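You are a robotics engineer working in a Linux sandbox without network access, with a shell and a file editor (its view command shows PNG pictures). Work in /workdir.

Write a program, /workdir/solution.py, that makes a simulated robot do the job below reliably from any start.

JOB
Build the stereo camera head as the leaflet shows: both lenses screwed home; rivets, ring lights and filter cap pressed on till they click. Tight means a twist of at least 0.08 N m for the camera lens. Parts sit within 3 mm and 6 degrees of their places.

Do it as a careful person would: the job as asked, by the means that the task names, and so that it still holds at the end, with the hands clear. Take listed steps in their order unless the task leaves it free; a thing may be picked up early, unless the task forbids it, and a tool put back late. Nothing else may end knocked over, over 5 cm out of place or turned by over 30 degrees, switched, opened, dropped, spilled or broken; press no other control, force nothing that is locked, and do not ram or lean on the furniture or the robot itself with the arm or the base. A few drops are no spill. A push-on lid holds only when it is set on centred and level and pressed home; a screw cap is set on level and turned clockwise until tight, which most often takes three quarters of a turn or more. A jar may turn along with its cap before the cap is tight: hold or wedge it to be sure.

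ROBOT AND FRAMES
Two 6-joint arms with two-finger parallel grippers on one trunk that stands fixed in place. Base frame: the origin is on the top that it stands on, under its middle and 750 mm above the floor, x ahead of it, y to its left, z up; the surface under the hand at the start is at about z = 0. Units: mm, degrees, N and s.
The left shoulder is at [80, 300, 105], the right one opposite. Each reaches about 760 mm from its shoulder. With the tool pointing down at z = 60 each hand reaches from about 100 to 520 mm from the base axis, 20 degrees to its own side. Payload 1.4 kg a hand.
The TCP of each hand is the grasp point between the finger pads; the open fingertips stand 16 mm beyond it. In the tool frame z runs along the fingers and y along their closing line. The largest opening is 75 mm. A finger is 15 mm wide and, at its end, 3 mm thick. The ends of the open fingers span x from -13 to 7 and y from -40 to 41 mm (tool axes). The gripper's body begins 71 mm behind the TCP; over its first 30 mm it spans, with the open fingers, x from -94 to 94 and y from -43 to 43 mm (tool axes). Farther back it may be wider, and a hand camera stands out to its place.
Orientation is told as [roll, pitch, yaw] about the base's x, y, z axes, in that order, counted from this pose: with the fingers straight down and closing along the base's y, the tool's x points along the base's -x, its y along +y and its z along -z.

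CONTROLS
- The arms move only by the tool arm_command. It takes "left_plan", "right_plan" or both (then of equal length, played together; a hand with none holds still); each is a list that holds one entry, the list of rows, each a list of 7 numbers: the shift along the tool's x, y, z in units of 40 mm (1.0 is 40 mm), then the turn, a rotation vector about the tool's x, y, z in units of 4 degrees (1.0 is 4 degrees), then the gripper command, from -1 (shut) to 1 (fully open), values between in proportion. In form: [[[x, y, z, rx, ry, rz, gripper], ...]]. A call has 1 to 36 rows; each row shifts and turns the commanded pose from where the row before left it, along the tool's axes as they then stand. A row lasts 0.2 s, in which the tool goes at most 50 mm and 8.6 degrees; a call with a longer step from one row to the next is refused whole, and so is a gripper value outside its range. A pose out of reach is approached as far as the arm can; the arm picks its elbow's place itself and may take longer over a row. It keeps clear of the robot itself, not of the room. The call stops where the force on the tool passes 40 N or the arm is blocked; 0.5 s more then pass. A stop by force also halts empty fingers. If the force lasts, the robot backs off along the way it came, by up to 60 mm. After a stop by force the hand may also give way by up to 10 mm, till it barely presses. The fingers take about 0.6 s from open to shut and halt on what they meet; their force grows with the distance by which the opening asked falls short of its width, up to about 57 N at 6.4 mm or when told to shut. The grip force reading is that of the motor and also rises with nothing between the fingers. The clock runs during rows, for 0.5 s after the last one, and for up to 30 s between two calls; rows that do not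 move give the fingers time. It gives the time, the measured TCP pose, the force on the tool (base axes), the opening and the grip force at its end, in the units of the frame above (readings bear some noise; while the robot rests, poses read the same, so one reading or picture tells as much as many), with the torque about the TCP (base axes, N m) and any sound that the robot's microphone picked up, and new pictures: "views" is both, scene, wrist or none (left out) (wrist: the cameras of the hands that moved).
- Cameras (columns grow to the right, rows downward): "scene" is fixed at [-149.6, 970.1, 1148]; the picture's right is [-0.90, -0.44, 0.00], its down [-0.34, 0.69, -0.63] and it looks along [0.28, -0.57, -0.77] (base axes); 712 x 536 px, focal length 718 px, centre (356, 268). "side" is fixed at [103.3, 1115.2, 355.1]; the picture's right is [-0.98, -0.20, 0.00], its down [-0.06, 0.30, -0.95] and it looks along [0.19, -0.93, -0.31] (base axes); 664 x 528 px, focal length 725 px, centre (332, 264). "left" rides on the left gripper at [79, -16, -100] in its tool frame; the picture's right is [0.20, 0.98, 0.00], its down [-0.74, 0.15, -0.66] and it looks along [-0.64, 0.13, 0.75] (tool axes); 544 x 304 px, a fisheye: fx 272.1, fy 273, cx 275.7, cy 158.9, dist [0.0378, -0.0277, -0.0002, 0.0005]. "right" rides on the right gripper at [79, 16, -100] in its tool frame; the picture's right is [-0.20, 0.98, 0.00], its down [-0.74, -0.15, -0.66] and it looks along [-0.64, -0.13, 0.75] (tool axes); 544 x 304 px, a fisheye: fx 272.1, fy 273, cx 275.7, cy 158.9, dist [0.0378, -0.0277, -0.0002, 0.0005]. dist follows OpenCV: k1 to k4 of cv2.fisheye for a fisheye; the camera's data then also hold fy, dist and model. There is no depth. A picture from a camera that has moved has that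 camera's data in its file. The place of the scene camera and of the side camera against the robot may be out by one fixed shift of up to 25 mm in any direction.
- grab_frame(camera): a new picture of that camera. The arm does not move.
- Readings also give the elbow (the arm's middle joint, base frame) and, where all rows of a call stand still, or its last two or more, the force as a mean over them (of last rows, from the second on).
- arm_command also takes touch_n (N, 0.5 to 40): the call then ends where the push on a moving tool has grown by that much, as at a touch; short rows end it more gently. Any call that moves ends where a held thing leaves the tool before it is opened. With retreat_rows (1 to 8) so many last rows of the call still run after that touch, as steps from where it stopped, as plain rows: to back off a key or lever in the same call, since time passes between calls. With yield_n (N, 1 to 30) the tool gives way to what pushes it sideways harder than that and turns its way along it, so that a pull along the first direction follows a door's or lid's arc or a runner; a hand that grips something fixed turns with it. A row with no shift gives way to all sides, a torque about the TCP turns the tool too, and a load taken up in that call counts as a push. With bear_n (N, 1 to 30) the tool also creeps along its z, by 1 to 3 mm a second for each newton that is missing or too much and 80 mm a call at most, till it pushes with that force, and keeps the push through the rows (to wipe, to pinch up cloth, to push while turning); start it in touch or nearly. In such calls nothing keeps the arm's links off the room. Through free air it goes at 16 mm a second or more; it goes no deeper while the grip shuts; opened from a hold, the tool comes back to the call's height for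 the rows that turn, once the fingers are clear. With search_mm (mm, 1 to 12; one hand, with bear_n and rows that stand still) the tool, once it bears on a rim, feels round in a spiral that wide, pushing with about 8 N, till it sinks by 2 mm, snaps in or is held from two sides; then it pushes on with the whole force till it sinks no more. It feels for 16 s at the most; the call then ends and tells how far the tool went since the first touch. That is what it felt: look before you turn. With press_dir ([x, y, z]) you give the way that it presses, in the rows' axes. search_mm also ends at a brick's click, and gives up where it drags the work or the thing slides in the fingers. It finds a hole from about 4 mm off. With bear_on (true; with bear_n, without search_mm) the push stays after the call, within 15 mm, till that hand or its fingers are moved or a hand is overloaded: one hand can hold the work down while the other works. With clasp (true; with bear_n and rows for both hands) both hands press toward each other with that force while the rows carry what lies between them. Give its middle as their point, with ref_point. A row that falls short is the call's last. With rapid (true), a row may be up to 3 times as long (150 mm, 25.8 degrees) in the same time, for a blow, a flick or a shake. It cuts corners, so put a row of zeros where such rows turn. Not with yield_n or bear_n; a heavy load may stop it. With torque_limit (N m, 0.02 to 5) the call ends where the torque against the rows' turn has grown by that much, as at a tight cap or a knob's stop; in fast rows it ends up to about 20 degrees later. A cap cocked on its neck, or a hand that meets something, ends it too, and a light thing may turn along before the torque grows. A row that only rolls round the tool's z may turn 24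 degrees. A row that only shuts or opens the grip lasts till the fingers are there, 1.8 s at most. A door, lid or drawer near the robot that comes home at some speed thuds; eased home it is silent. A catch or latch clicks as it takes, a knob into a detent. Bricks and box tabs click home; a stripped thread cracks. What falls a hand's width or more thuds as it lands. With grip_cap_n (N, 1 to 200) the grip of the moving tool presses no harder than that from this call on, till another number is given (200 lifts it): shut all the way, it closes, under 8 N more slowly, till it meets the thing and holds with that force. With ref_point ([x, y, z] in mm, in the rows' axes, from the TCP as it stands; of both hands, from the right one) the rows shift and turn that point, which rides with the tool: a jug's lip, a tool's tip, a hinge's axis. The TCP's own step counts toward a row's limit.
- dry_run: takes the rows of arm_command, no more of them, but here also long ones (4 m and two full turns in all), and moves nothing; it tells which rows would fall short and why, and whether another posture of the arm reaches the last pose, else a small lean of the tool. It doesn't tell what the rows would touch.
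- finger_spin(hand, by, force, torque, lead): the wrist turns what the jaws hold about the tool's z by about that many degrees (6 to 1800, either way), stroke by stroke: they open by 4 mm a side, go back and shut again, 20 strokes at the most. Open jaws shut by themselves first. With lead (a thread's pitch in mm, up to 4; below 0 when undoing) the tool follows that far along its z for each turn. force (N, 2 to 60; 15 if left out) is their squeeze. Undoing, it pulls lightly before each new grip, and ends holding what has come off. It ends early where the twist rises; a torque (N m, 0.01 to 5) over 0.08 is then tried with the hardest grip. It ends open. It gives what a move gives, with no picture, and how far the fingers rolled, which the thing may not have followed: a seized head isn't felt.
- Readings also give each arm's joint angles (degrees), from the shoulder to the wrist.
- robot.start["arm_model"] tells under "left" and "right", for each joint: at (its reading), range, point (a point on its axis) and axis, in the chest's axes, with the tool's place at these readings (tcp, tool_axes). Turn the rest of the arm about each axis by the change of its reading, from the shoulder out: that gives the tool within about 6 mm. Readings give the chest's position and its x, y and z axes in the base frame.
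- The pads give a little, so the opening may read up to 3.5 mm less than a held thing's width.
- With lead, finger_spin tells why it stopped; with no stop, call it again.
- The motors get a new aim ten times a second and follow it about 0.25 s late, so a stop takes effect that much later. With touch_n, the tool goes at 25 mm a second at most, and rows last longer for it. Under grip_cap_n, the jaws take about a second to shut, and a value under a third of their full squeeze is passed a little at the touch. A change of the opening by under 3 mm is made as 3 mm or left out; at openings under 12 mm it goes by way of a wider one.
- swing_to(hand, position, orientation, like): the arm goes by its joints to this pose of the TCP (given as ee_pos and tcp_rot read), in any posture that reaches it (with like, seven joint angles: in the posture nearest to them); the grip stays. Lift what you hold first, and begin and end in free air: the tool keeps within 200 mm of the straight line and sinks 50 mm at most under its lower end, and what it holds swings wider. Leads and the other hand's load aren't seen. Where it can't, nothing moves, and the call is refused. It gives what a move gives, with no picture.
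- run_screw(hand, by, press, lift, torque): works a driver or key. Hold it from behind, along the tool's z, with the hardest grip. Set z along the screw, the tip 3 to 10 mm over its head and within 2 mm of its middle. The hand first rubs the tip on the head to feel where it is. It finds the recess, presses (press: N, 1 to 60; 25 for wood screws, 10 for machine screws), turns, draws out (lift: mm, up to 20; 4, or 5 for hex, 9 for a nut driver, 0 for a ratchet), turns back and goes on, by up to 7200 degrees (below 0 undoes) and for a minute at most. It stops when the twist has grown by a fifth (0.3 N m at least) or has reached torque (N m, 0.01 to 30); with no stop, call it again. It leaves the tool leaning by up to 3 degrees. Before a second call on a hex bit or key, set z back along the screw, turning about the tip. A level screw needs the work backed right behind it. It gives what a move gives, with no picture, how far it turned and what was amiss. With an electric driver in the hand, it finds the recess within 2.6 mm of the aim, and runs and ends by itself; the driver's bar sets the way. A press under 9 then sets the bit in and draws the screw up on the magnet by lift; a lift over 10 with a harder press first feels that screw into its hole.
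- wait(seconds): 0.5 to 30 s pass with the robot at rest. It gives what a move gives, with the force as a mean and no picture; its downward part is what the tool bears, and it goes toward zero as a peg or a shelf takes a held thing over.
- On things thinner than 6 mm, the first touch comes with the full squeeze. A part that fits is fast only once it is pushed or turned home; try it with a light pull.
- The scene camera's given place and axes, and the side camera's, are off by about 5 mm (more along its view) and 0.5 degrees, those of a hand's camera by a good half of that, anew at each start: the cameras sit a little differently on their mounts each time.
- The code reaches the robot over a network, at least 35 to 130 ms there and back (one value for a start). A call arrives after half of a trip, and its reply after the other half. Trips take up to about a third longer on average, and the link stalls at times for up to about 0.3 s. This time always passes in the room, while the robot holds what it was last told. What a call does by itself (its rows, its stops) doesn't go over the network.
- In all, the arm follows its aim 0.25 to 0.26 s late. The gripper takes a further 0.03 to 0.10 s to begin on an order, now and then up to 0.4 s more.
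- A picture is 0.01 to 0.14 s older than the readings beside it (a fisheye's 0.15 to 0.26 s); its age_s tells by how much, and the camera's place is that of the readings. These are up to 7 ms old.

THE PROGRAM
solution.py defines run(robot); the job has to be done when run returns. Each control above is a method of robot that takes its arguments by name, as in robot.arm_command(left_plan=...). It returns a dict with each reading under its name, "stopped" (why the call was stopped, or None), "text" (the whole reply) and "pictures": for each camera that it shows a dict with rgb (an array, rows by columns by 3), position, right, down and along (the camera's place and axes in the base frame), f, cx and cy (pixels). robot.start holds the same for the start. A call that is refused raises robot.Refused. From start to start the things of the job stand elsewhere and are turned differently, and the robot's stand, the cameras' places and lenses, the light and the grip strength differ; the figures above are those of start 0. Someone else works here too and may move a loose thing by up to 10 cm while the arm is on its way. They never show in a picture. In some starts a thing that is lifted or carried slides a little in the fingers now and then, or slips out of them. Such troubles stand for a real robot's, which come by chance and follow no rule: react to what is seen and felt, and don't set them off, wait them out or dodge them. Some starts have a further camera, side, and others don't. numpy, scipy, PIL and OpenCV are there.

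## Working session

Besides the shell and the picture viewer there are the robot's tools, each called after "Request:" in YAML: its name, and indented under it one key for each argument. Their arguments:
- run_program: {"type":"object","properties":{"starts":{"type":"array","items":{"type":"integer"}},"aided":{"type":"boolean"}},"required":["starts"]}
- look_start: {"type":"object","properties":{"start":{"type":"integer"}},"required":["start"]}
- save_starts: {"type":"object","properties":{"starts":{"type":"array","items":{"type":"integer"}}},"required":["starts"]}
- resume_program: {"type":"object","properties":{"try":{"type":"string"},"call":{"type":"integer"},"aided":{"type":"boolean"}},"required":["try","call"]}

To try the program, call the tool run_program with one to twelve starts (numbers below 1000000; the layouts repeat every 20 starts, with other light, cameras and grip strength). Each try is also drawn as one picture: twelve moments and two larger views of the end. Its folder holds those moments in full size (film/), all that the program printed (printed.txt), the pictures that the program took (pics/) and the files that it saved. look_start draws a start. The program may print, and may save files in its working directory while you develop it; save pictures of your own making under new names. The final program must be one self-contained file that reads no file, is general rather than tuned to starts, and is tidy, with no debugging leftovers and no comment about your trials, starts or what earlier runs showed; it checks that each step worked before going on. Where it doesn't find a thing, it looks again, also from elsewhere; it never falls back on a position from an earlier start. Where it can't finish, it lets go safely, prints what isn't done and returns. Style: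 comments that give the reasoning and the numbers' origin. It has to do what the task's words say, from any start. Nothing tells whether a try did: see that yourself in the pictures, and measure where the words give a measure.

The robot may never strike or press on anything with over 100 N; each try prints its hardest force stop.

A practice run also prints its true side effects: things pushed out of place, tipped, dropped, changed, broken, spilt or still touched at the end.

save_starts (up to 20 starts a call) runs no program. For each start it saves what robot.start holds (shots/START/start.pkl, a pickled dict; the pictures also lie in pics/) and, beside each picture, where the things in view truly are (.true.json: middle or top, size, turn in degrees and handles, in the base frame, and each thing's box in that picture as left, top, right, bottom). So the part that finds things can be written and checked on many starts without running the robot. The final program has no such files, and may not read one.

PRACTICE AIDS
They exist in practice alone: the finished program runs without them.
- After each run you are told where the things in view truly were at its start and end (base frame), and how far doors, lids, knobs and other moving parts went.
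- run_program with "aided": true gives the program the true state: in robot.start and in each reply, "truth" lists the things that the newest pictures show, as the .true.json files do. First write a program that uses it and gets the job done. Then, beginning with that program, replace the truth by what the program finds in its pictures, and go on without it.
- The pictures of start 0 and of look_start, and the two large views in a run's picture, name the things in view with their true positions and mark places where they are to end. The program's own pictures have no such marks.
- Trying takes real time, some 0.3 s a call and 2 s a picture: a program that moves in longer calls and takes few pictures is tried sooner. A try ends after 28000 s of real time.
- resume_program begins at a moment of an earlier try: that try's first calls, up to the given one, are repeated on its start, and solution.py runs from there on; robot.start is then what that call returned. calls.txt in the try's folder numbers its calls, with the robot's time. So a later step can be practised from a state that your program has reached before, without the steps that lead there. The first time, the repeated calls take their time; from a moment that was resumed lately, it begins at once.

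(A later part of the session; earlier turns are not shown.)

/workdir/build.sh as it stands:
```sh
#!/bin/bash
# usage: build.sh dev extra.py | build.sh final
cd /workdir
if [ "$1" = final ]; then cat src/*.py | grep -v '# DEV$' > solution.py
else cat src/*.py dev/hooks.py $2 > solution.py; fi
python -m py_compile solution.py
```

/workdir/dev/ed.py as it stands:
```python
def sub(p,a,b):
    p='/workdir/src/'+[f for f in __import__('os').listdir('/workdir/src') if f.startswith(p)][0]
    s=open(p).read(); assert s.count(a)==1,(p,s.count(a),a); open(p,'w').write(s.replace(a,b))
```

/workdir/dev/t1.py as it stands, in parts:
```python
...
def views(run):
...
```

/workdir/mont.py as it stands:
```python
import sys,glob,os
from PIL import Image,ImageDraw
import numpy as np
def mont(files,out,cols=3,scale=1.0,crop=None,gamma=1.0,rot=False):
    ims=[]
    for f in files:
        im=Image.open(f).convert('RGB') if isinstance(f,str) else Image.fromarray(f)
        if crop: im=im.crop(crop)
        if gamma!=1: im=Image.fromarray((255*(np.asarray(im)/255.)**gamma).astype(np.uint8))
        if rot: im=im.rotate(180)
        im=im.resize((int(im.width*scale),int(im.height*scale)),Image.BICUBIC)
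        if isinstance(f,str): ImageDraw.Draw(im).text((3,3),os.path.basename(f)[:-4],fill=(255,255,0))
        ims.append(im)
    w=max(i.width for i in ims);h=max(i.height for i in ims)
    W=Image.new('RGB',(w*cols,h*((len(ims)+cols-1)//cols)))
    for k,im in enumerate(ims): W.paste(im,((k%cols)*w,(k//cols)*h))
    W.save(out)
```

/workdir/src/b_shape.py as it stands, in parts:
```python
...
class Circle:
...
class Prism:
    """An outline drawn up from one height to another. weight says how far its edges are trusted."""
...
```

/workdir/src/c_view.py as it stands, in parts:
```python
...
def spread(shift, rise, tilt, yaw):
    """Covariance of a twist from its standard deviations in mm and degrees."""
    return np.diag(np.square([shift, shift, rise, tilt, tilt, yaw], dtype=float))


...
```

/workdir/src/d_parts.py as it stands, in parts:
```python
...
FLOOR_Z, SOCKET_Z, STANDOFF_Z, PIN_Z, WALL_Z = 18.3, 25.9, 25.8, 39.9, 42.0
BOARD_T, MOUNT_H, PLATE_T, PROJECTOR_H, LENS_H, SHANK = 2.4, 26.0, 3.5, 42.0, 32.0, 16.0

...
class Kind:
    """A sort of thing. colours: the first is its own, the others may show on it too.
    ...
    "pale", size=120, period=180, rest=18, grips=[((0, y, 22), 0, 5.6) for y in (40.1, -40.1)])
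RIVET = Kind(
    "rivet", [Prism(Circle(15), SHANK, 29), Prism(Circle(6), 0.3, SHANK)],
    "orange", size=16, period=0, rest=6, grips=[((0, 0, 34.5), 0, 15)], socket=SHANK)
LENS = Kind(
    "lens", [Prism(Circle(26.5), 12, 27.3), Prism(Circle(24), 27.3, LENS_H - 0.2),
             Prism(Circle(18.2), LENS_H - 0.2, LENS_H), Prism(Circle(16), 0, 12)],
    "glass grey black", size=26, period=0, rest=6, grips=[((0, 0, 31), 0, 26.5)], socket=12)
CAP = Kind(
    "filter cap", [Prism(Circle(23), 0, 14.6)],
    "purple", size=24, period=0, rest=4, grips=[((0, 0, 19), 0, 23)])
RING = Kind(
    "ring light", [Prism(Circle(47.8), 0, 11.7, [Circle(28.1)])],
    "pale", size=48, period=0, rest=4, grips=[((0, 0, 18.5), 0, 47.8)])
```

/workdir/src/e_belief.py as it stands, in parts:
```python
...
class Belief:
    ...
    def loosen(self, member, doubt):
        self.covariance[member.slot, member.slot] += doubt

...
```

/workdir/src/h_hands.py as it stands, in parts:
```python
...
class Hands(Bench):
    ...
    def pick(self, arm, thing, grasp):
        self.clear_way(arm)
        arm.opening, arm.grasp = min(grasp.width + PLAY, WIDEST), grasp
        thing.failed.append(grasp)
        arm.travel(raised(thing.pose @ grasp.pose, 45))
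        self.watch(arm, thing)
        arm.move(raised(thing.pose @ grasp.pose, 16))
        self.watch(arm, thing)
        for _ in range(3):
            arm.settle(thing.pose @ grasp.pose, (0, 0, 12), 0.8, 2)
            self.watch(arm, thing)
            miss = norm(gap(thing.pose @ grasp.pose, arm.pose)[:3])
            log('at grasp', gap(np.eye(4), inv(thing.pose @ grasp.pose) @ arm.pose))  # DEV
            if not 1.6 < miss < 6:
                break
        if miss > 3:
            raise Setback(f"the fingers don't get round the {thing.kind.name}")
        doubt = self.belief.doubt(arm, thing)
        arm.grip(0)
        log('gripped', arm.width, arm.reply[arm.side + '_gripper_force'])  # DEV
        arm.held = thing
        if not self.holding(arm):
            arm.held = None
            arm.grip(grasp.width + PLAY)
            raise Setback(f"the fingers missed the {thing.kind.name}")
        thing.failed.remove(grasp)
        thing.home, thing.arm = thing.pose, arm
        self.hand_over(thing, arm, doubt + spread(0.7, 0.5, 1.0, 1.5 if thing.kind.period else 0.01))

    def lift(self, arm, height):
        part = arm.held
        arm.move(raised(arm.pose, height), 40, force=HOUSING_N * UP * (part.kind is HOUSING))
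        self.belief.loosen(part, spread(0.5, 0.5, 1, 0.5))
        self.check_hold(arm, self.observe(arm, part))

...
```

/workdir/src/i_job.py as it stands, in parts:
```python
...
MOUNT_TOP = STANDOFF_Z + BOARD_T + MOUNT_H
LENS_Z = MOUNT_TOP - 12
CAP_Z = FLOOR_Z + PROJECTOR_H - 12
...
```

```bash
cd /workdir && cat dev/hooks.py dev/x4.py dev/x5.py dev/t4.py dev/t1.py dev/sh.py dev/lg.sh dev/ed.py
```

```text
import pickle, time, io, sys, traceback, os
np.set_printoptions(precision=2,suppress=True,linewidth=200)
_T0=time.time(); _LOG=open('log.txt','w'); _S=dict(calls=0,clock=0,pic=0)
def log(*a):
    print('%4d %5.0f'%(_S['calls'],_S['clock']),*[('%.2f'%x if isinstance(x,float) else x) for x in a],file=_LOG,flush=True)
class Spy:
    def __init__(s,robot): s._r=robot; s.start=robot.start; s.Refused=robot.Refused
    def __getattr__(s,name):
        f=getattr(s._r,name)
        def call(**kw):
            try: r=f(**kw)
            finally: _S['calls']+=1
            _S['clock']=r.get('clock',_S['clock'])
            extra=[l for l in r['text'].split('\n') if l and not l.startswith(('left_','right_','clock','chest','left joints','right joints','taken','picture'))]
            if name!='grab_frame' and (extra or r.get('stopped')): log('  !!',name,r.get('stopped') or '','|'.join(extra)[:400])
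            return r
        return call
def snap(job,arm,view,things):
    view.camera=arm.camera; s=2
    im=cv2.resize((255*(view.rgb[:270]/255)**0.65).astype(np.uint8),None,fx=s,fy=s,interpolation=cv2.INTER_CUBIC)
    for t in things:
        p,tg,w=view.outline(t.body,t.pose,[(o.body,o.pose) for o in job.things if o is not t and o.known and norm(o.pose[:3,3]-t.pose[:3,3])<160])
        if len(p):
            u=((view.project(apply(t.pose,p[:,1::2].reshape(-1,3)))+0.5)*s-0.5).round().astype(int); u=u[u[:,1]<im.shape[0]]
            u=u[(u>=0).all(1)&(u[:,0]<im.shape[1])]; im[u[:,1],u[:,0]]=(0,255,0) if t.holder is arm else (255,0,0)
    os.makedirs('o',exist_ok=True); cv2.imwrite('o/%04d.jpg'%_S['calls'],im[...,::-1],[1,92])
    pickle.dump(dict(side=arm.side,camera=view.camera,mount=arm.mount,width=arm.width,things=[(t.kind.name,t.pose,t.holder is arm,t in things) for t in job.things if t.known],white=view.white),open('o/%04d.pkl'%_S['calls'],'wb'))
def _named():
    return {k:v for k,v in globals().items() if isinstance(v,(type,Kind)) and getattr(v,'__module__',None)==Kind.__module__}
def checkpoint(job,tag):
    names={id(v):k for k,v in _named().items()}; names.update({id(getattr(v,a)):k+'.'+a for k,v in _named().items() if isinstance(v,Kind) for a in ('body','stowed')})
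    class P(pickle.Pickler):
        def persistent_id(s,o): return 'robot' if isinstance(o,Spy) else names.get(id(o))
    d={k:v for k,v in job.__dict__.items() if k!='steps'}
    P(open('o/state_%d.pkl'%_S['calls'],'wb')).dump((d,[(s.part,s.turned,s.done) for s in job.steps],dict(_S))); log('STATE',tag,[s.done for s in job.steps].count(True),'wall',time.time()-_T0,'cpu',time.process_time())
def restore(robot,path,Job=None):
    Job=Job or globals()['Job']
    class U(pickle.Unpickler):
        def persistent_load(s,k): return robot if k=='robot' else eval(k)
    d,steps,S=U(open(path,'rb')).load(); _S.update(S)
    job=Job.__new__(Job); init=Bench.__init__; Bench.__init__=lambda s,r:s.__dict__.update(d); job.__init__(robot); Bench.__init__=init
    for s,(p,t,dn) in zip(job.steps,steps): s.part,s.turned,s.done=p,t,dn
    return job
def tq(arm): return np.array(arm.reply[arm.side+'_ft_torque']), np.array(arm.reply.get(arm.side+'_mean force',arm.reply[arm.side+'_contact_force']))
class X(Job):
    def inspect(s,arm,step):
        if step.finish: s.belief.loosen(step.part,spread(0.3,2,1,0.01))
        try: Job.inspect(s,arm,step)
        except Setback as e:
            if not step.finish: raise
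            log('IGNORED',e); step.done=True
        if step.finish:
            for t in s.fitted():
                if t.kind in (RIVET,LENS,CAP,RING): log('   z',t.kind.name,t.local[2,3])
    def screw(s,arm,step):
        part=step.part; first=not any(t.kind is LENS for t in s.fitted())
        checkpoint(s,'screw')
        if first==s.variant:
            arm.push(np.zeros(3),3)
            for k in range(3):
                arm.take(arm.robot.finger_spin(hand=arm.side,by=720,force=15,torque=0.12,lead=1.0)); arm.forget_aim()
                log('spun',arm.reply['stopped'],gap(s.seat(step),arm.pose@part.local),*tq(arm))
                if arm.reply['stopped'] or 'twist' in arm.reply['text']: break
            arm.opening=arm.width
            return
        seat=s.seat(step); local=part.local.copy()
        def at(twist):
            T=raised(s.seat(step),s.height(step))@inv(local); c=s.seat(step)[:3,3]
            return frame(c,turn((0,0,wrap(twist-arm.twist(T)))))@frame(-c)@T
        now=float(np.clip(arm.twist(arm.pose),-60,60))
        for k in range(7):
            arm.grip(0,grip_cap_n=12); log('cap grip',arm.width,arm.reply[arm.side+'_gripper_force'])
            while now>-60+1:
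                nxt=max(now-30,-60) if k else now-min(30,now+60)
                path=[]; q=arm.q
                for a in np.linspace(now,nxt,6)[1:]: q=arm.joints(at(a),q); path.append(q)
                arm.play(path,free=False,force=-4*UP); now=nxt
                log('turn',now,'lag',path[-1]-arm.q,'h',s.height(step),*tq(arm))
            s.belief.loosen(s.housing,spread(1,0,0,1))
            arm.push(np.zeros(3),2); arm.grip(arm.grasp.width+8); arm.held=None
            s.hand_over(part,s.housing,spread(0.5,1.5,1,0.01),raised(s.seat(step),s.height(step)))
            path=[]; q=arm.q
            for a in np.linspace(now,60,17)[1:]: q=arm.joints(at(a),q); path.append(q)
            arm.play(path,free=False); now=60
            s.observe(arm,s.housing,*s.fitted(),part); log('STROKE',k,gap(s.seat(step),part.pose),'lens z',part.local[2,3],'housing',s.housing.pose[:2,3],yaw_of(s.housing.pose))
            local=inv(arm.grasp.pose); arm.move(at(60),30,free=False)
            arm.held=part; s.hand_over(part,arm,spread(0.5,0.5,1,0.01))
        arm.grip(0,grip_cap_n=200)
def run(robot):
    robot=Spy(robot); job=X(robot); job.variant=int(robot.start['left_ee_pos'][0]*10)%2==0
    try:
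        job.prepare(); job.assemble()
    except Exception: log(traceback.format_exc())
def run(robot):
    robot=Spy(robot); job=Job(robot); arm=job.arms[1]; job.arms[0].park(); v0=int(robot.start['left_ee_pos'][0]*10)
    try:
        for T in job.lookouts(arm)[2:6]:
            arm.travel(T)
            if arm.find_mount(): break
        job.survey(arm,job.lookouts(arm)[:6],lambda:False,[HOUSING,RING,CAP,RIVET,LENS])
        small=[t for t in job.things if t.known and t.kind is not HOUSING]; centre=np.mean([t.pose[:3,3] for t in small],0)
        for k,t in enumerate([t for kind in (RIVET,LENS) for t in job.all(kind) if t.known]):
          try:
            lean=[0,2,4][(v0+k)%3]; speed=[15,40][(v0//3+k//3)%2]
            job.pick(arm,t,job.best_grasp(arm,t))
            d=centre-t.pose[:3,3]; d[2]=0; d/=norm(d); home=t.pose
            pivot=frame(apply(home,(0,0,8))); T=pivot@frame(R=turn(lean*np.cross(UP,d)))@inv(pivot)@home
            path=arm.line(T@inv(t.local),5) if lean else []
            path=[arm.q+(path[-1]-arm.q)*s for s in (.33,.67,1)] if lean else []
            arm.play(path+arm.line(raised(T,24)@inv(t.local),speed,path[-1] if path else None),free=False)
            t.body=t.kind.body
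            r=robot.grab_frame(camera='right'); tr=r['truth']; tr=tr['things'] if isinstance(tr,dict) else tr
            up=max(x['foot_top_z'][0]-6 for x in tr if x['name'] in('push rivet','camera lens') and norm(np.array(x['centre'][:2])-home[:2,3])>25 and x['centre'][0]>200)
            log('RESULT',t.kind.name,'lean',lean,'speed',speed,'up',up,'rel',(home[:2,3]-centre[:2]).round(),'yaw',round(yaw_of(arm.pose)),[x['centre'] for x in tr if x['name']=='filter cap'])
            job.observe(arm,t,*[o for o in job.near(t.pose[:3,3],90)])
            if up>4:
                job.set_down(arm,home); t.body=t.kind.stowed
            else:
                arm.move(raised(arm.pose,25)); job.observe(arm,t)
                arm.travel(tool_down((150,-520+15*k,50),-60)); job.observe(arm,t); arm.grip(40); arm.held=None; job.lose(t)
          except Setback as e: log('SETBACK',e); job.recover()
    except Exception: log(traceback.format_exc())
exec(open('/workdir/dev/t1.py').read().split("if __name__")[0])
from scipy.optimize import least_squares
PAT={'rivet':[(0,-50*k,6) for k in range(4)],'lens':[(82,-15,6),(82,-81,6)],'filter cap':[(82,-143,4)],'ring light':[(148,-27,4),(148,-123,4)]}
items={k:[] for k in PAT}; dz={k:[] for k in PAT}
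for run in [f'016_start{s}' for s in (1,2,5,8,0,13)]:
    rv=sorted(truth(run,'push rivet'),key=lambda T:-T[1,3]); a=rv[0][:2,3]-rv[3][:2,3]; F=flat(*rv[0][:2,3],0,np.degrees(np.arctan2(-a[0],a[1])))
    L=open(f'runs/{run}/log.txt').read().split('\n'); grips=[int(l.split()[0]) for l in L if 'gripped' in l]
    for n,v,d in views(run):
        if n>grips[0] and not any(0<g-n<8 for g in grips): continue
        P=[];U=[];G=[]
        for name,T,held,_ in d['things']:
            if name in PAT and not held and norm(T[:3,3]-v.camera[:3,3])<290:
                k=K[name]; f=search(v,k.stowed,T,spread(3,3,.3,.01))
                if f.share>.62 and f.count>22:
                    tr=min((F@flat(*p) for p in PAT[name]),key=lambda t:norm(t[:2,3]-T[:2,3]))
                    P.append(apply(tr,(0,0,k.height-3))); U.append(v.project(apply(f.pose,(0,0,k.height-3)))); G.append((name,tr))
        if len(P)<5 or len({g[0] for g in G})<3: continue
        c0=v.camera
        def res(x): v.camera=moved(c0,x); return (v.project(np.array(P))-U).ravel()
        r=least_squares(res,np.zeros(6)); res(r.x)
        if np.sqrt((r.fun**2).mean())>0.5: continue
        for name,tr in G:
            if norm(tr[:3,3]-v.camera[:3,3])<210:
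                items[name].append([v,tr,spread(.3,.15,.1,.01),tr,[]])
                f=refine(v,K[name].stowed,tr,spread(8,8,.1,.01)); s=tr[:3,3]-v.camera[:3,3]; dz[name].append(gap(tr,f.pose)[:3]@s/(s@s)*100)
for k in dz: print(k,len(dz[k]),'distance error %',np.mean(dz[k]).round(2),np.std(dz[k]).round(2))
bundle(lambda D:Body([Prism(Circle(D['d']),D['z0'],D['z1'])]),dict(d=15,z0=16,z1=29),['d','z0','z1'],items['rivet'])
bundle(lambda D:Body([Prism(Circle(D['d']),D['z0'],D['z1']),Prism(Circle(D['d2']),D['z1'],D['z2']-.2),Prism(Circle(D['d3']),D['z2']-.2,D['z2'])]),dict(d=26.5,z0=12,z1=27.3,d2=24,d3=18.2,z2=32),['d','z0','z1','d2','d3','z2'],items['lens'])
bundle(lambda D:Body([Prism(Circle(D['d']),0,D['z1'])]),dict(d=23,z1=14.6),['d','z1'],items['filter cap'])
bundle(lambda D:Body([Prism(Circle(D['d']),0,D['z1'],[Circle(D['i'])])]),dict(d=47.8,i=28.1,z1=11.7),['d','i','z1'],items['ring light'])
ims=[]
for name in PAT:
    for it in sorted(items[name],key=lambda i:norm(i[1][:3,3]-i[0].camera[:3,3]))[:12:3]:
        ims.append(overlay(it[0],[(K[name].stowed,it[3])],4,'auto',pad=10)[:330,:400])
mont(ims,'tmp/a.png',4)
exec(open('/workdir/dev/common.py').read())
K={k.name:k for k,_ in KIT}
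def views(run):
    calls=[int(l.split()[0]) for l in open(f'runs/{run}/calls.txt') if 'grab_frame' in l]
    pics=sorted((x for x in glob.glob(f'runs/{run}/pics/*.png') if not os.path.basename(x).startswith('000')),key=lambda x:int(os.path.basename(x).split('_')[0]))
    M=dict(zip(calls[-len(pics):],pics))
    for f in sorted(glob.glob(f'runs/{run}/o/0*.pkl')):
        d=pickle.load(open(f,'rb')); n=int(os.path.basename(f)[:4])
        g=[M[n]] if n in M else []
        if not g: continue
        v=View(loadpic(g[0]),d['camera']); v.blind[256:]=True; v.mask(Fingers(d['width'],0.8).hulls,inv(d['mount'])); v.white=d['white']
        yield n,v,d
if __name__=='__main__':
  res={}
  for run in sys.argv[1:]:
    for n,v,d in views(run):
        for name,T,held,_ in d['things']:
            k=K[name]; others=[(K[a].body,P) for a,P,_,_ in d['things'] if P is not T and norm(P[:3,3]-T[:3,3])<160]
            if norm(T[:3,3]-v.camera[:3,3])>260+1.5*k.size: continue
            f=refine(v,k.body,T,spread(.5,.5,.5,.5),others)
            if f.share<0.55 or f.count<10: continue
            a,b,c=tint(v,k,f.pose[None],others); res.setdefault(name,[]).append((a[0],b[0],c[0],f.share,f.count))
  for name,r in res.items():
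    r=np.array(r); print(name,len(r)); print('  on',np.percentile(r[:,0],[0,5,25,50]),' apart',np.percentile(r[:,1],[0,5,25,50]),'share',np.percentile(r[:,3],[5,25,50]),'n',np.percentile(r[:,4],[0,5,25,50]))
# usage: sh.py scale cols run:n,n,n run:n-m ...
import sys,glob
sys.path.insert(0,'/workdir')
from mont import mont
fs=[]
for a in sys.argv[3:]:
    r,ns=a.split(':'); all_=sorted(glob.glob(f'/workdir/runs/{r}/o/0*.jpg'))
    for n in ns.split(','):
        lo,hi=(n.split('-')*2)[:2]; fs+=[f for f in all_ if int(lo)<=int(f[-8:-4])<=int(hi)]
mont(fs,'/workdir/tmp/a.png',int(sys.argv[2]),float(sys.argv[1])); print([f[-8:-4] for f in fs])
#!/bin/bash
# usage: lg.sh run_startN [pattern]
grep -v ' share ' /workdir/runs/$1/log.txt | grep -E "${2:-SETBACK|PLACED|LOST|!!|Error|goal|housing at|STATE before|FAIL|DONE}" | cut -c1-${3:-170}
def sub(p,a,b):
    p='/workdir/src/'+[f for f in __import__('os').listdir('/workdir/src') if f.startswith(p)][0]
    s=open(p).read(); assert s.count(a)==1,(p,s.count(a),a); open(p,'w').write(s.replace(a,b))
```

```bash
cd /workdir && sed -i 's/dict(d=26.5,z0=12,z1=27.3,d2=24,d3=18.2,z2=32)/dict(d=26.5,z0=6.5,z1=27.3,d2=23.5,d3=18.4,z2=32)/' dev/t4.py && timeout 500 python dev/t4.py 2>&1 | tail -20; grep -h RESULT runs/016_start1/log.txt; ls runs/016_start1/o | head -100 | tr '\n' ' '
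```

```text
rivet 148 distance error % 1.17 0.34
lens 20 distance error % -0.33 0.6
filter cap 3 distance error % 1.3 0.5
ring light 7 distance error % -0.23 0.4
d=14.80(0.01) z0=16.13(0.04) z1=28.96(0.04) share 0.89
d=26.18(0.05) z0=6.83(0.10) z1=27.24(0.09) d2=23.43(0.05) d3=18.43(0.04) z2=32.05(0.07) share 0.72
d=22.48(0.10) z1=14.73(0.14) share 0.86
d=47.97(0.07) i=28.47(0.07) z1=11.79(0.09) share 0.87
  29    44 RESULT rivet lean 0 speed 15 up 15.00 rel [-77.  64.] yaw 40 [[299.0, -286.0, 19.0]]
  47    71 RESULT rivet lean 2 speed 15 up 0.00 rel [-78.  17.] yaw 46 [[301.0, -286.0, 12.0]]
  63    99 RESULT lens lean 4 speed 15 up 0.00 rel [  5. -16.] yaw 20 [[301.0, -286.0, 12.0]]
  78   121 RESULT lens lean 0 speed 40 up 0.00 rel [ 5. 49.] yaw 39 [[300.0, -286.0, 12.0]]
0009.jpg 0009.pkl 0011.jpg 0011.pkl 0013.jpg 0013.pkl 0015.jpg 0015.pkl 0017.jpg 0017.pkl 0019.jpg 0019.pkl 0021.jpg 0021.pkl 0023.jpg 0023.pkl 0026.jpg 0026.pkl 0030.jpg 0030.pkl 0036.jpg 0036.pkl 0038.jpg 0038.pkl 0041.jpg 0041.pkl 0044.jpg 0044.pkl 0048.jpg 0048.pkl 0050.jpg 0050.pkl 0052.jpg 0052.pkl 0055.jpg 0055.pkl 0057.jpg 0057.pkl 0060.jpg 0060.pkl 0064.jpg 0064.pkl 0066.jpg 0066.pkl 0068.jpg 0068.pkl 0071.jpg 0071.pkl 0073.jpg 0073.pkl 0075.jpg 0075.pkl 0079.jpg 0079.pkl 0081.jpg 0081.pkl 0083.jpg 0083.pkl 
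```

```bash
cd /workdir && cat > dev/raw.py <<'E'
# usage: raw.py scale cols x0,y0,x1,y1 run:n,n ...   raw (brightened) crops of the pictures behind overlay numbers
import sys; args=sys.argv[1:]; sys.argv=sys.argv[:1]
exec(open('/workdir/dev/t1.py').read().split("if __name__")[0])
sc=float(args[0]); x0,y0,x1,y1=map(int,args[2].split(',')); ims=[]
for a in args[3:]:
    r,ns=a.split(':'); V={n:v for n,v,d in views(r)}
    for n in ns.split(','):
        lo,hi=(n.split('-')*2)[:2]
        for k in V:
            if int(lo)<=k<=int(hi): ims.append(cv2.resize((255*(V[k].rgb[y0:y1,x0:x1]/255)**0.55).astype(np.uint8),None,fx=sc,fy=sc,interpolation=cv2.INTER_CUBIC))
mont(ims,'/workdir/tmp/a.png',int(args[1]))
E
python dev/raw.py 4 3 200,90,350,250 016_start1:60,64,66,75,79,48
```

```text
(no output)
```

View /workdir/tmp/a.png

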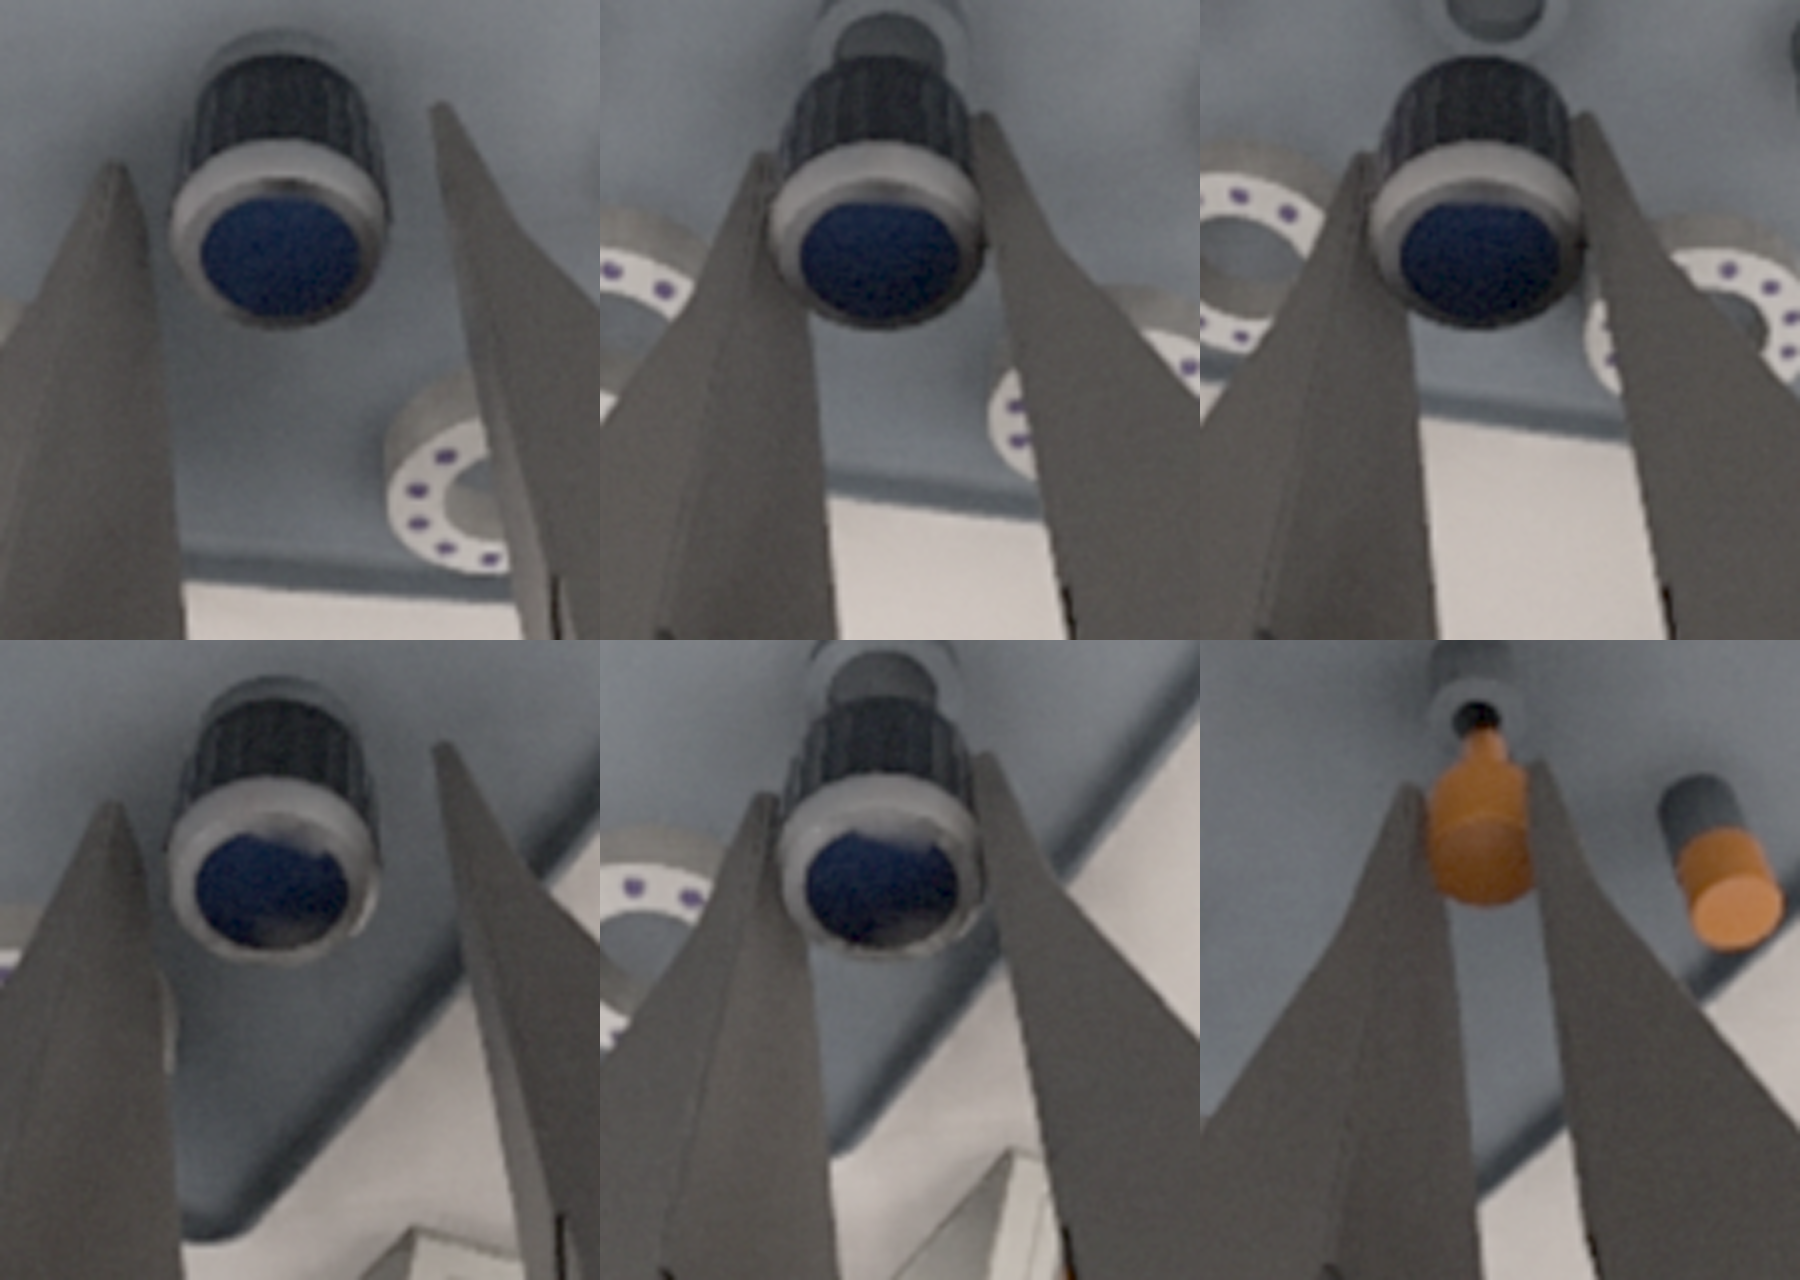

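```bash
cd /workdir && python - <<'E'
exec(open('dev/ed.py').read())
sub('d_','''RIVET = Kind(
    "rivet", [Prism(Circle(15), SHANK, 29), Prism(Circle(6), 0.3, SHANK)],
    "orange", size=16, period=0, rest=6, grips=[((0, 0, 34.5), 0, 15)], socket=SHANK)
LENS = Kind(
    "lens", [Prism(Circle(26.5), 12, 27.3), Prism(Circle(24), 27.3, LENS_H - 0.2),
             Prism(Circle(18.2), LENS_H - 0.2, LENS_H), Prism(Circle(16), 0, 12)],
    "glass grey black", size=26, period=0, rest=6, grips=[((0, 0, 31), 0, 26.5)], socket=12)
CAP = Kind(
    "filter cap", [Prism(Circle(23), 0, 14.6)],
    "purple", size=24, period=0, rest=4, grips=[((0, 0, 19), 0, 23)])
RING = Kind(
    "ring light", [Prism(Circle(47.8), 0, 11.7, [Circle(28.1)])],
    "pale", size=48, period=0, rest=4, grips=[((0, 0, 18.5), 0, 47.8)])''','''# A rivet's socket is as wide as its head, so the fingertips stay 4 mm over it.
RIVET = Kind(
    "rivet", [Prism(Circle(14.8), SHANK, 29), Prism(Circle(6), 0.3, SHANK)],
    "orange", size=16, period=0, rest=6, grips=[((0, 0, 36), 0, 14.8)], socket=SHANK)
LENS = Kind(
    "lens", [Prism(Circle(26.3), THREAD, 27.3), Prism(Circle(23.5), 27.3, LENS_H - 0.2),
             Prism(Circle(18.4), LENS_H - 0.2, LENS_H), Prism(Circle(16), 0, THREAD)],
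    "glass grey black", size=26, period=0, rest=6, grips=[((0, 0, 28), 0, 26.3)], socket=THREAD)
CAP = Kind(
    "filter cap", [Prism(Circle(22.5), 0, 14.7)],
    "purple", size=24, period=0, rest=4, grips=[((0, 0, 19), 0, 22.5)])
RING = Kind(
    "ring light", [Prism(Circle(48), 0, 11.8, [Circle(28.5)])],
    "pale", size=48, period=0, rest=4, grips=[((0, 0, 18.5), 0, 48)])''')
sub('d_','BOARD_T, MOUNT_H, PLATE_T, PROJECTOR_H, LENS_H, SHANK = 2.4, 26.0, 3.5, 42.0, 32.0, 16.0','BOARD_T, MOUNT_H, PLATE_T, PROJECTOR_H, LENS_H, SHANK, THREAD = 2.4, 26.0, 3.5, 42.0, 32.0, 16.0, 7.0')
sub('i_','LENS_Z = MOUNT_TOP - 12','LENS_Z = MOUNT_TOP - THREAD')
sub('h_','''        self.belief.loosen(part, spread(0.5, 0.5, 1, 0.5))
''','''        part.body = part.kind.body
        self.belief.loosen(part, spread(0.5, 0.5, 1, 0.5))
''')
sub('h_','''        arm.held = None
        loose = holder is None''','''        arm.held, part.body = None, part.kind.stowed
        loose = holder is None''')
E
ls runs/004_start4/pics | head -50; ls pics tmp | head -80; python -c "
import json;d=json.load(open('shots/0/pics/000_scene.true.json'));print(json.dumps(d)[:5000])"
```

```text
000_left.json
000_left.png
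000_right.json
000_right.png
000_scene.json
000_scene.png
000_side.json
000_side.png
001_left.json
001_left.png
002_left.json
002_left.png
003_left.json
003_left.png
004_left.json
004_left.png
005_left.json
005_left.png
007_left.json
007_left.png
008_left.json
008_left.png
009_left.json
009_left.png
011_left.json
011_left.png
012_left.json
012_left.png
015_left.json
015_left.png
016_left.json
016_left.png
017_left.json
017_left.png
018_left.json
018_left.png
020_left.json
020_left.png
022_left.json
022_left.png
023_left.json
023_left.png
025_left.json
025_left.png
027_right.json
027_right.png
029_right.json
029_right.png
030_right.json
030_right.png
pics:

tmp:
a.png
b.png
board.png
c.png
cap.png
d0.png
h.pkl
h_job_old.py
k1.pkl
left.png
lens.png
light.png
mount.png
plate.png
projector.png
right.png
rivet.png
scenes0.png
scenes1.png
scenes2.png
scenes3.png
scenes4.png
top.txt
{"time_s": 0.0, "things": [{"name": "camera housing", "centre": [296.0, 160.0, 21.0], "size": [200.0, 86.0, 42.0], "yaw": 28.0, "tilt": 0, "foot_top_z": [0.0, 42.0], "box": [283, 244, 361, 290]}, {"name": "dot projector", "centre": [246.0, 643.0, 25.0], "size": [20.0, 20.0, 42.0], "yaw": -94.0, "tilt": 0, "foot_top_z": [4.0, 46.0], "box": [214, 474, 233, 496]}, {"name": "face plate", "centre": [398.0, 579.0, 28.0], "size": [200.0, 86.0, 20.0], "yaw": 74.0, "tilt": 0, "foot_top_z": [18.0, 38.0], "box": [106, 364, 229, 472]}, {"name": "sensor board", "centre": [306.0, 616.0, 18.0], "size": [44.0, 36.0, 3.0], "yaw": -94.0, "tilt": 0, "foot_top_z": [16.0, 19.0], "box": [185, 440, 218, 472]}, {"name": "lens mount", "centre": [242.0, 579.0, 17.0], "size": [42.0, 30.0, 26.0], "yaw": -94.0, "tilt": 0, "foot_top_z": [4.0, 30.0], "box": [232, 440, 262, 471]}, {"name": "sensor board", "centre": [301.0, 526.0,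 18.0], "size": [44.0, 36.0, 3.0], "yaw": -94.0, "tilt": 0, "foot_top_z": [16.0, 19.0], "box": [218, 399, 250, 428]}, {"name": "lens mount", "centre": [238.0, 513.0, 17.0], "size": [42.0, 30.0, 26.0], "yaw": -94.0, "tilt": 0, "foot_top_z": [4.0, 30.0], "box": [255, 409, 284, 439]}, {"name": "push rivet", "centre": [270.0, -108.0, 21.0], "size": [15.0, 15.0, 29.0], "yaw": -91.0, "tilt": 0, "foot_top_z": [6.0, 35.0], "box": [397, 181, 404, 189]}, {"name": "push rivet", "centre": [269.0, -158.0, 21.0], "size": [15.0, 15.0, 29.0], "yaw": -91.0, "tilt": 0, "foot_top_z": [6.0, 35.0], "box": [406, 167, 413, 176]}, {"name": "push rivet", "centre": [269.0, -208.0, 21.0], "size": [15.0, 15.0, 29.0], "yaw": -91.0, "tilt": 0, "foot_top_z": [6.0, 35.0], "box": [415, 154, 422, 162]}, {"name": "push rivet", "centre": [268.0, -258.0, 21.0], "size": [15.0, 15.0, 29.0], "yaw": -91.0, "tilt": 0, "foot_top_z": [6.0, 35.0], "box": [424, 141, 431, 149]}, {"name": "camera lens", "centre": [352.0, -124.0, 22.0], "size": [27.0, 27.0, 32.0], "yaw": -91.0, "tilt": 0, "foot_top_z": [6.0, 38.0], "box": [364, 163, 376, 179]}, {"name": "camera lens", "centre": [351.0, -190.0, 22.0], "size": [27.0, 27.0, 32.0], "yaw": -91.0, "tilt": 0, "foot_top_z": [6.0, 38.0], "box": [377, 145, 389, 161]}, {"name": "ring light", "centre": [418.0, -137.0, 10.0], "size": [48.0, 46.0, 12.0], "yaw": -91.0, "tilt": 0, "foot_top_z": [4.0, 16.0], "box": [347, 154, 357, 168]}, {"name": "ring light", "centre": [417.0, -233.0, 10.0], "size": [48.0, 46.0, 12.0], "yaw": -91.0, "tilt": 0, "foot_top_z": [4.0, 16.0], "box": [355, 130, 376, 148]}, {"name": "filter cap", "centre": [350.0, -252.0, 12.0], "size": [23.0, 23.0, 15.0], "yaw": -91.0, "tilt": 0, "foot_top_z": [4.0, 19.0], "box": [389, 136, 399, 147]}]}
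```

View /workdir/start0/pics/000_scene.png

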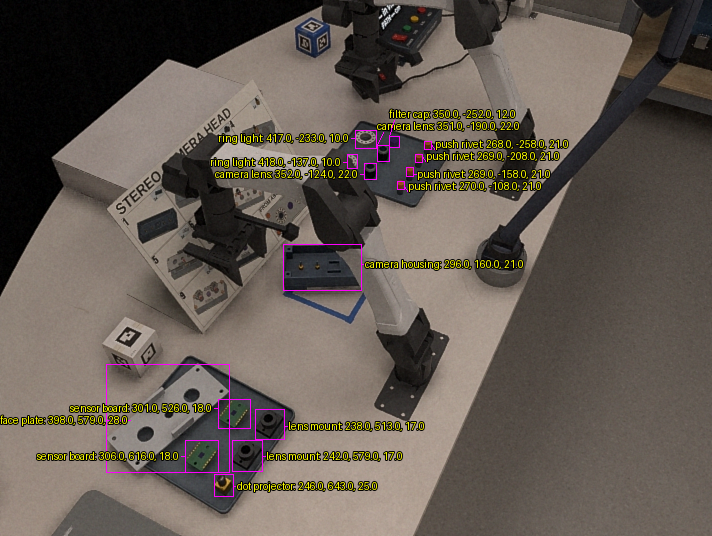

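```bash
cd /workdir && ./build.sh dev dev/x4.py && python - <<'E'
import glob,json
from mont import mont
fs=sorted(glob.glob('runs/00[1-4]_start*/pics/*_left.png'))
print(len(fs)); 
import collections
print(collections.Counter(f.split('/')[1] for f in fs))
mont(fs[::max(1,len(fs)//48)][:48],'tmp/a.png',8,0.42)
print([f[5:] for f in fs[::max(1,len(fs)//48)][:48]])
E
```

```text
24
Counter({'004_start4': 19, '003_start4': 4, '002_start4': 1})
['002_start4/pics/000_left.png', '003_start4/pics/000_left.png', '003_start4/pics/087_left.png', '003_start4/pics/088_left.png', '003_start4/pics/090_left.png', '004_start4/pics/000_left.png', '004_start4/pics/001_left.png', '004_start4/pics/002_left.png', '004_start4/pics/003_left.png', '004_start4/pics/004_left.png', '004_start4/pics/005_left.png', '004_start4/pics/007_left.png', '004_start4/pics/008_left.png', '004_start4/pics/009_left.png', '004_start4/pics/011_left.png', '004_start4/pics/012_left.png', '004_start4/pics/015_left.png', '004_start4/pics/016_left.png', '004_start4/pics/017_left.png', '004_start4/pics/018_left.png', '004_start4/pics/020_left.png', '004_start4/pics/022_left.png', '004_start4/pics/023_left.png', '004_start4/pics/025_left.png']
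```

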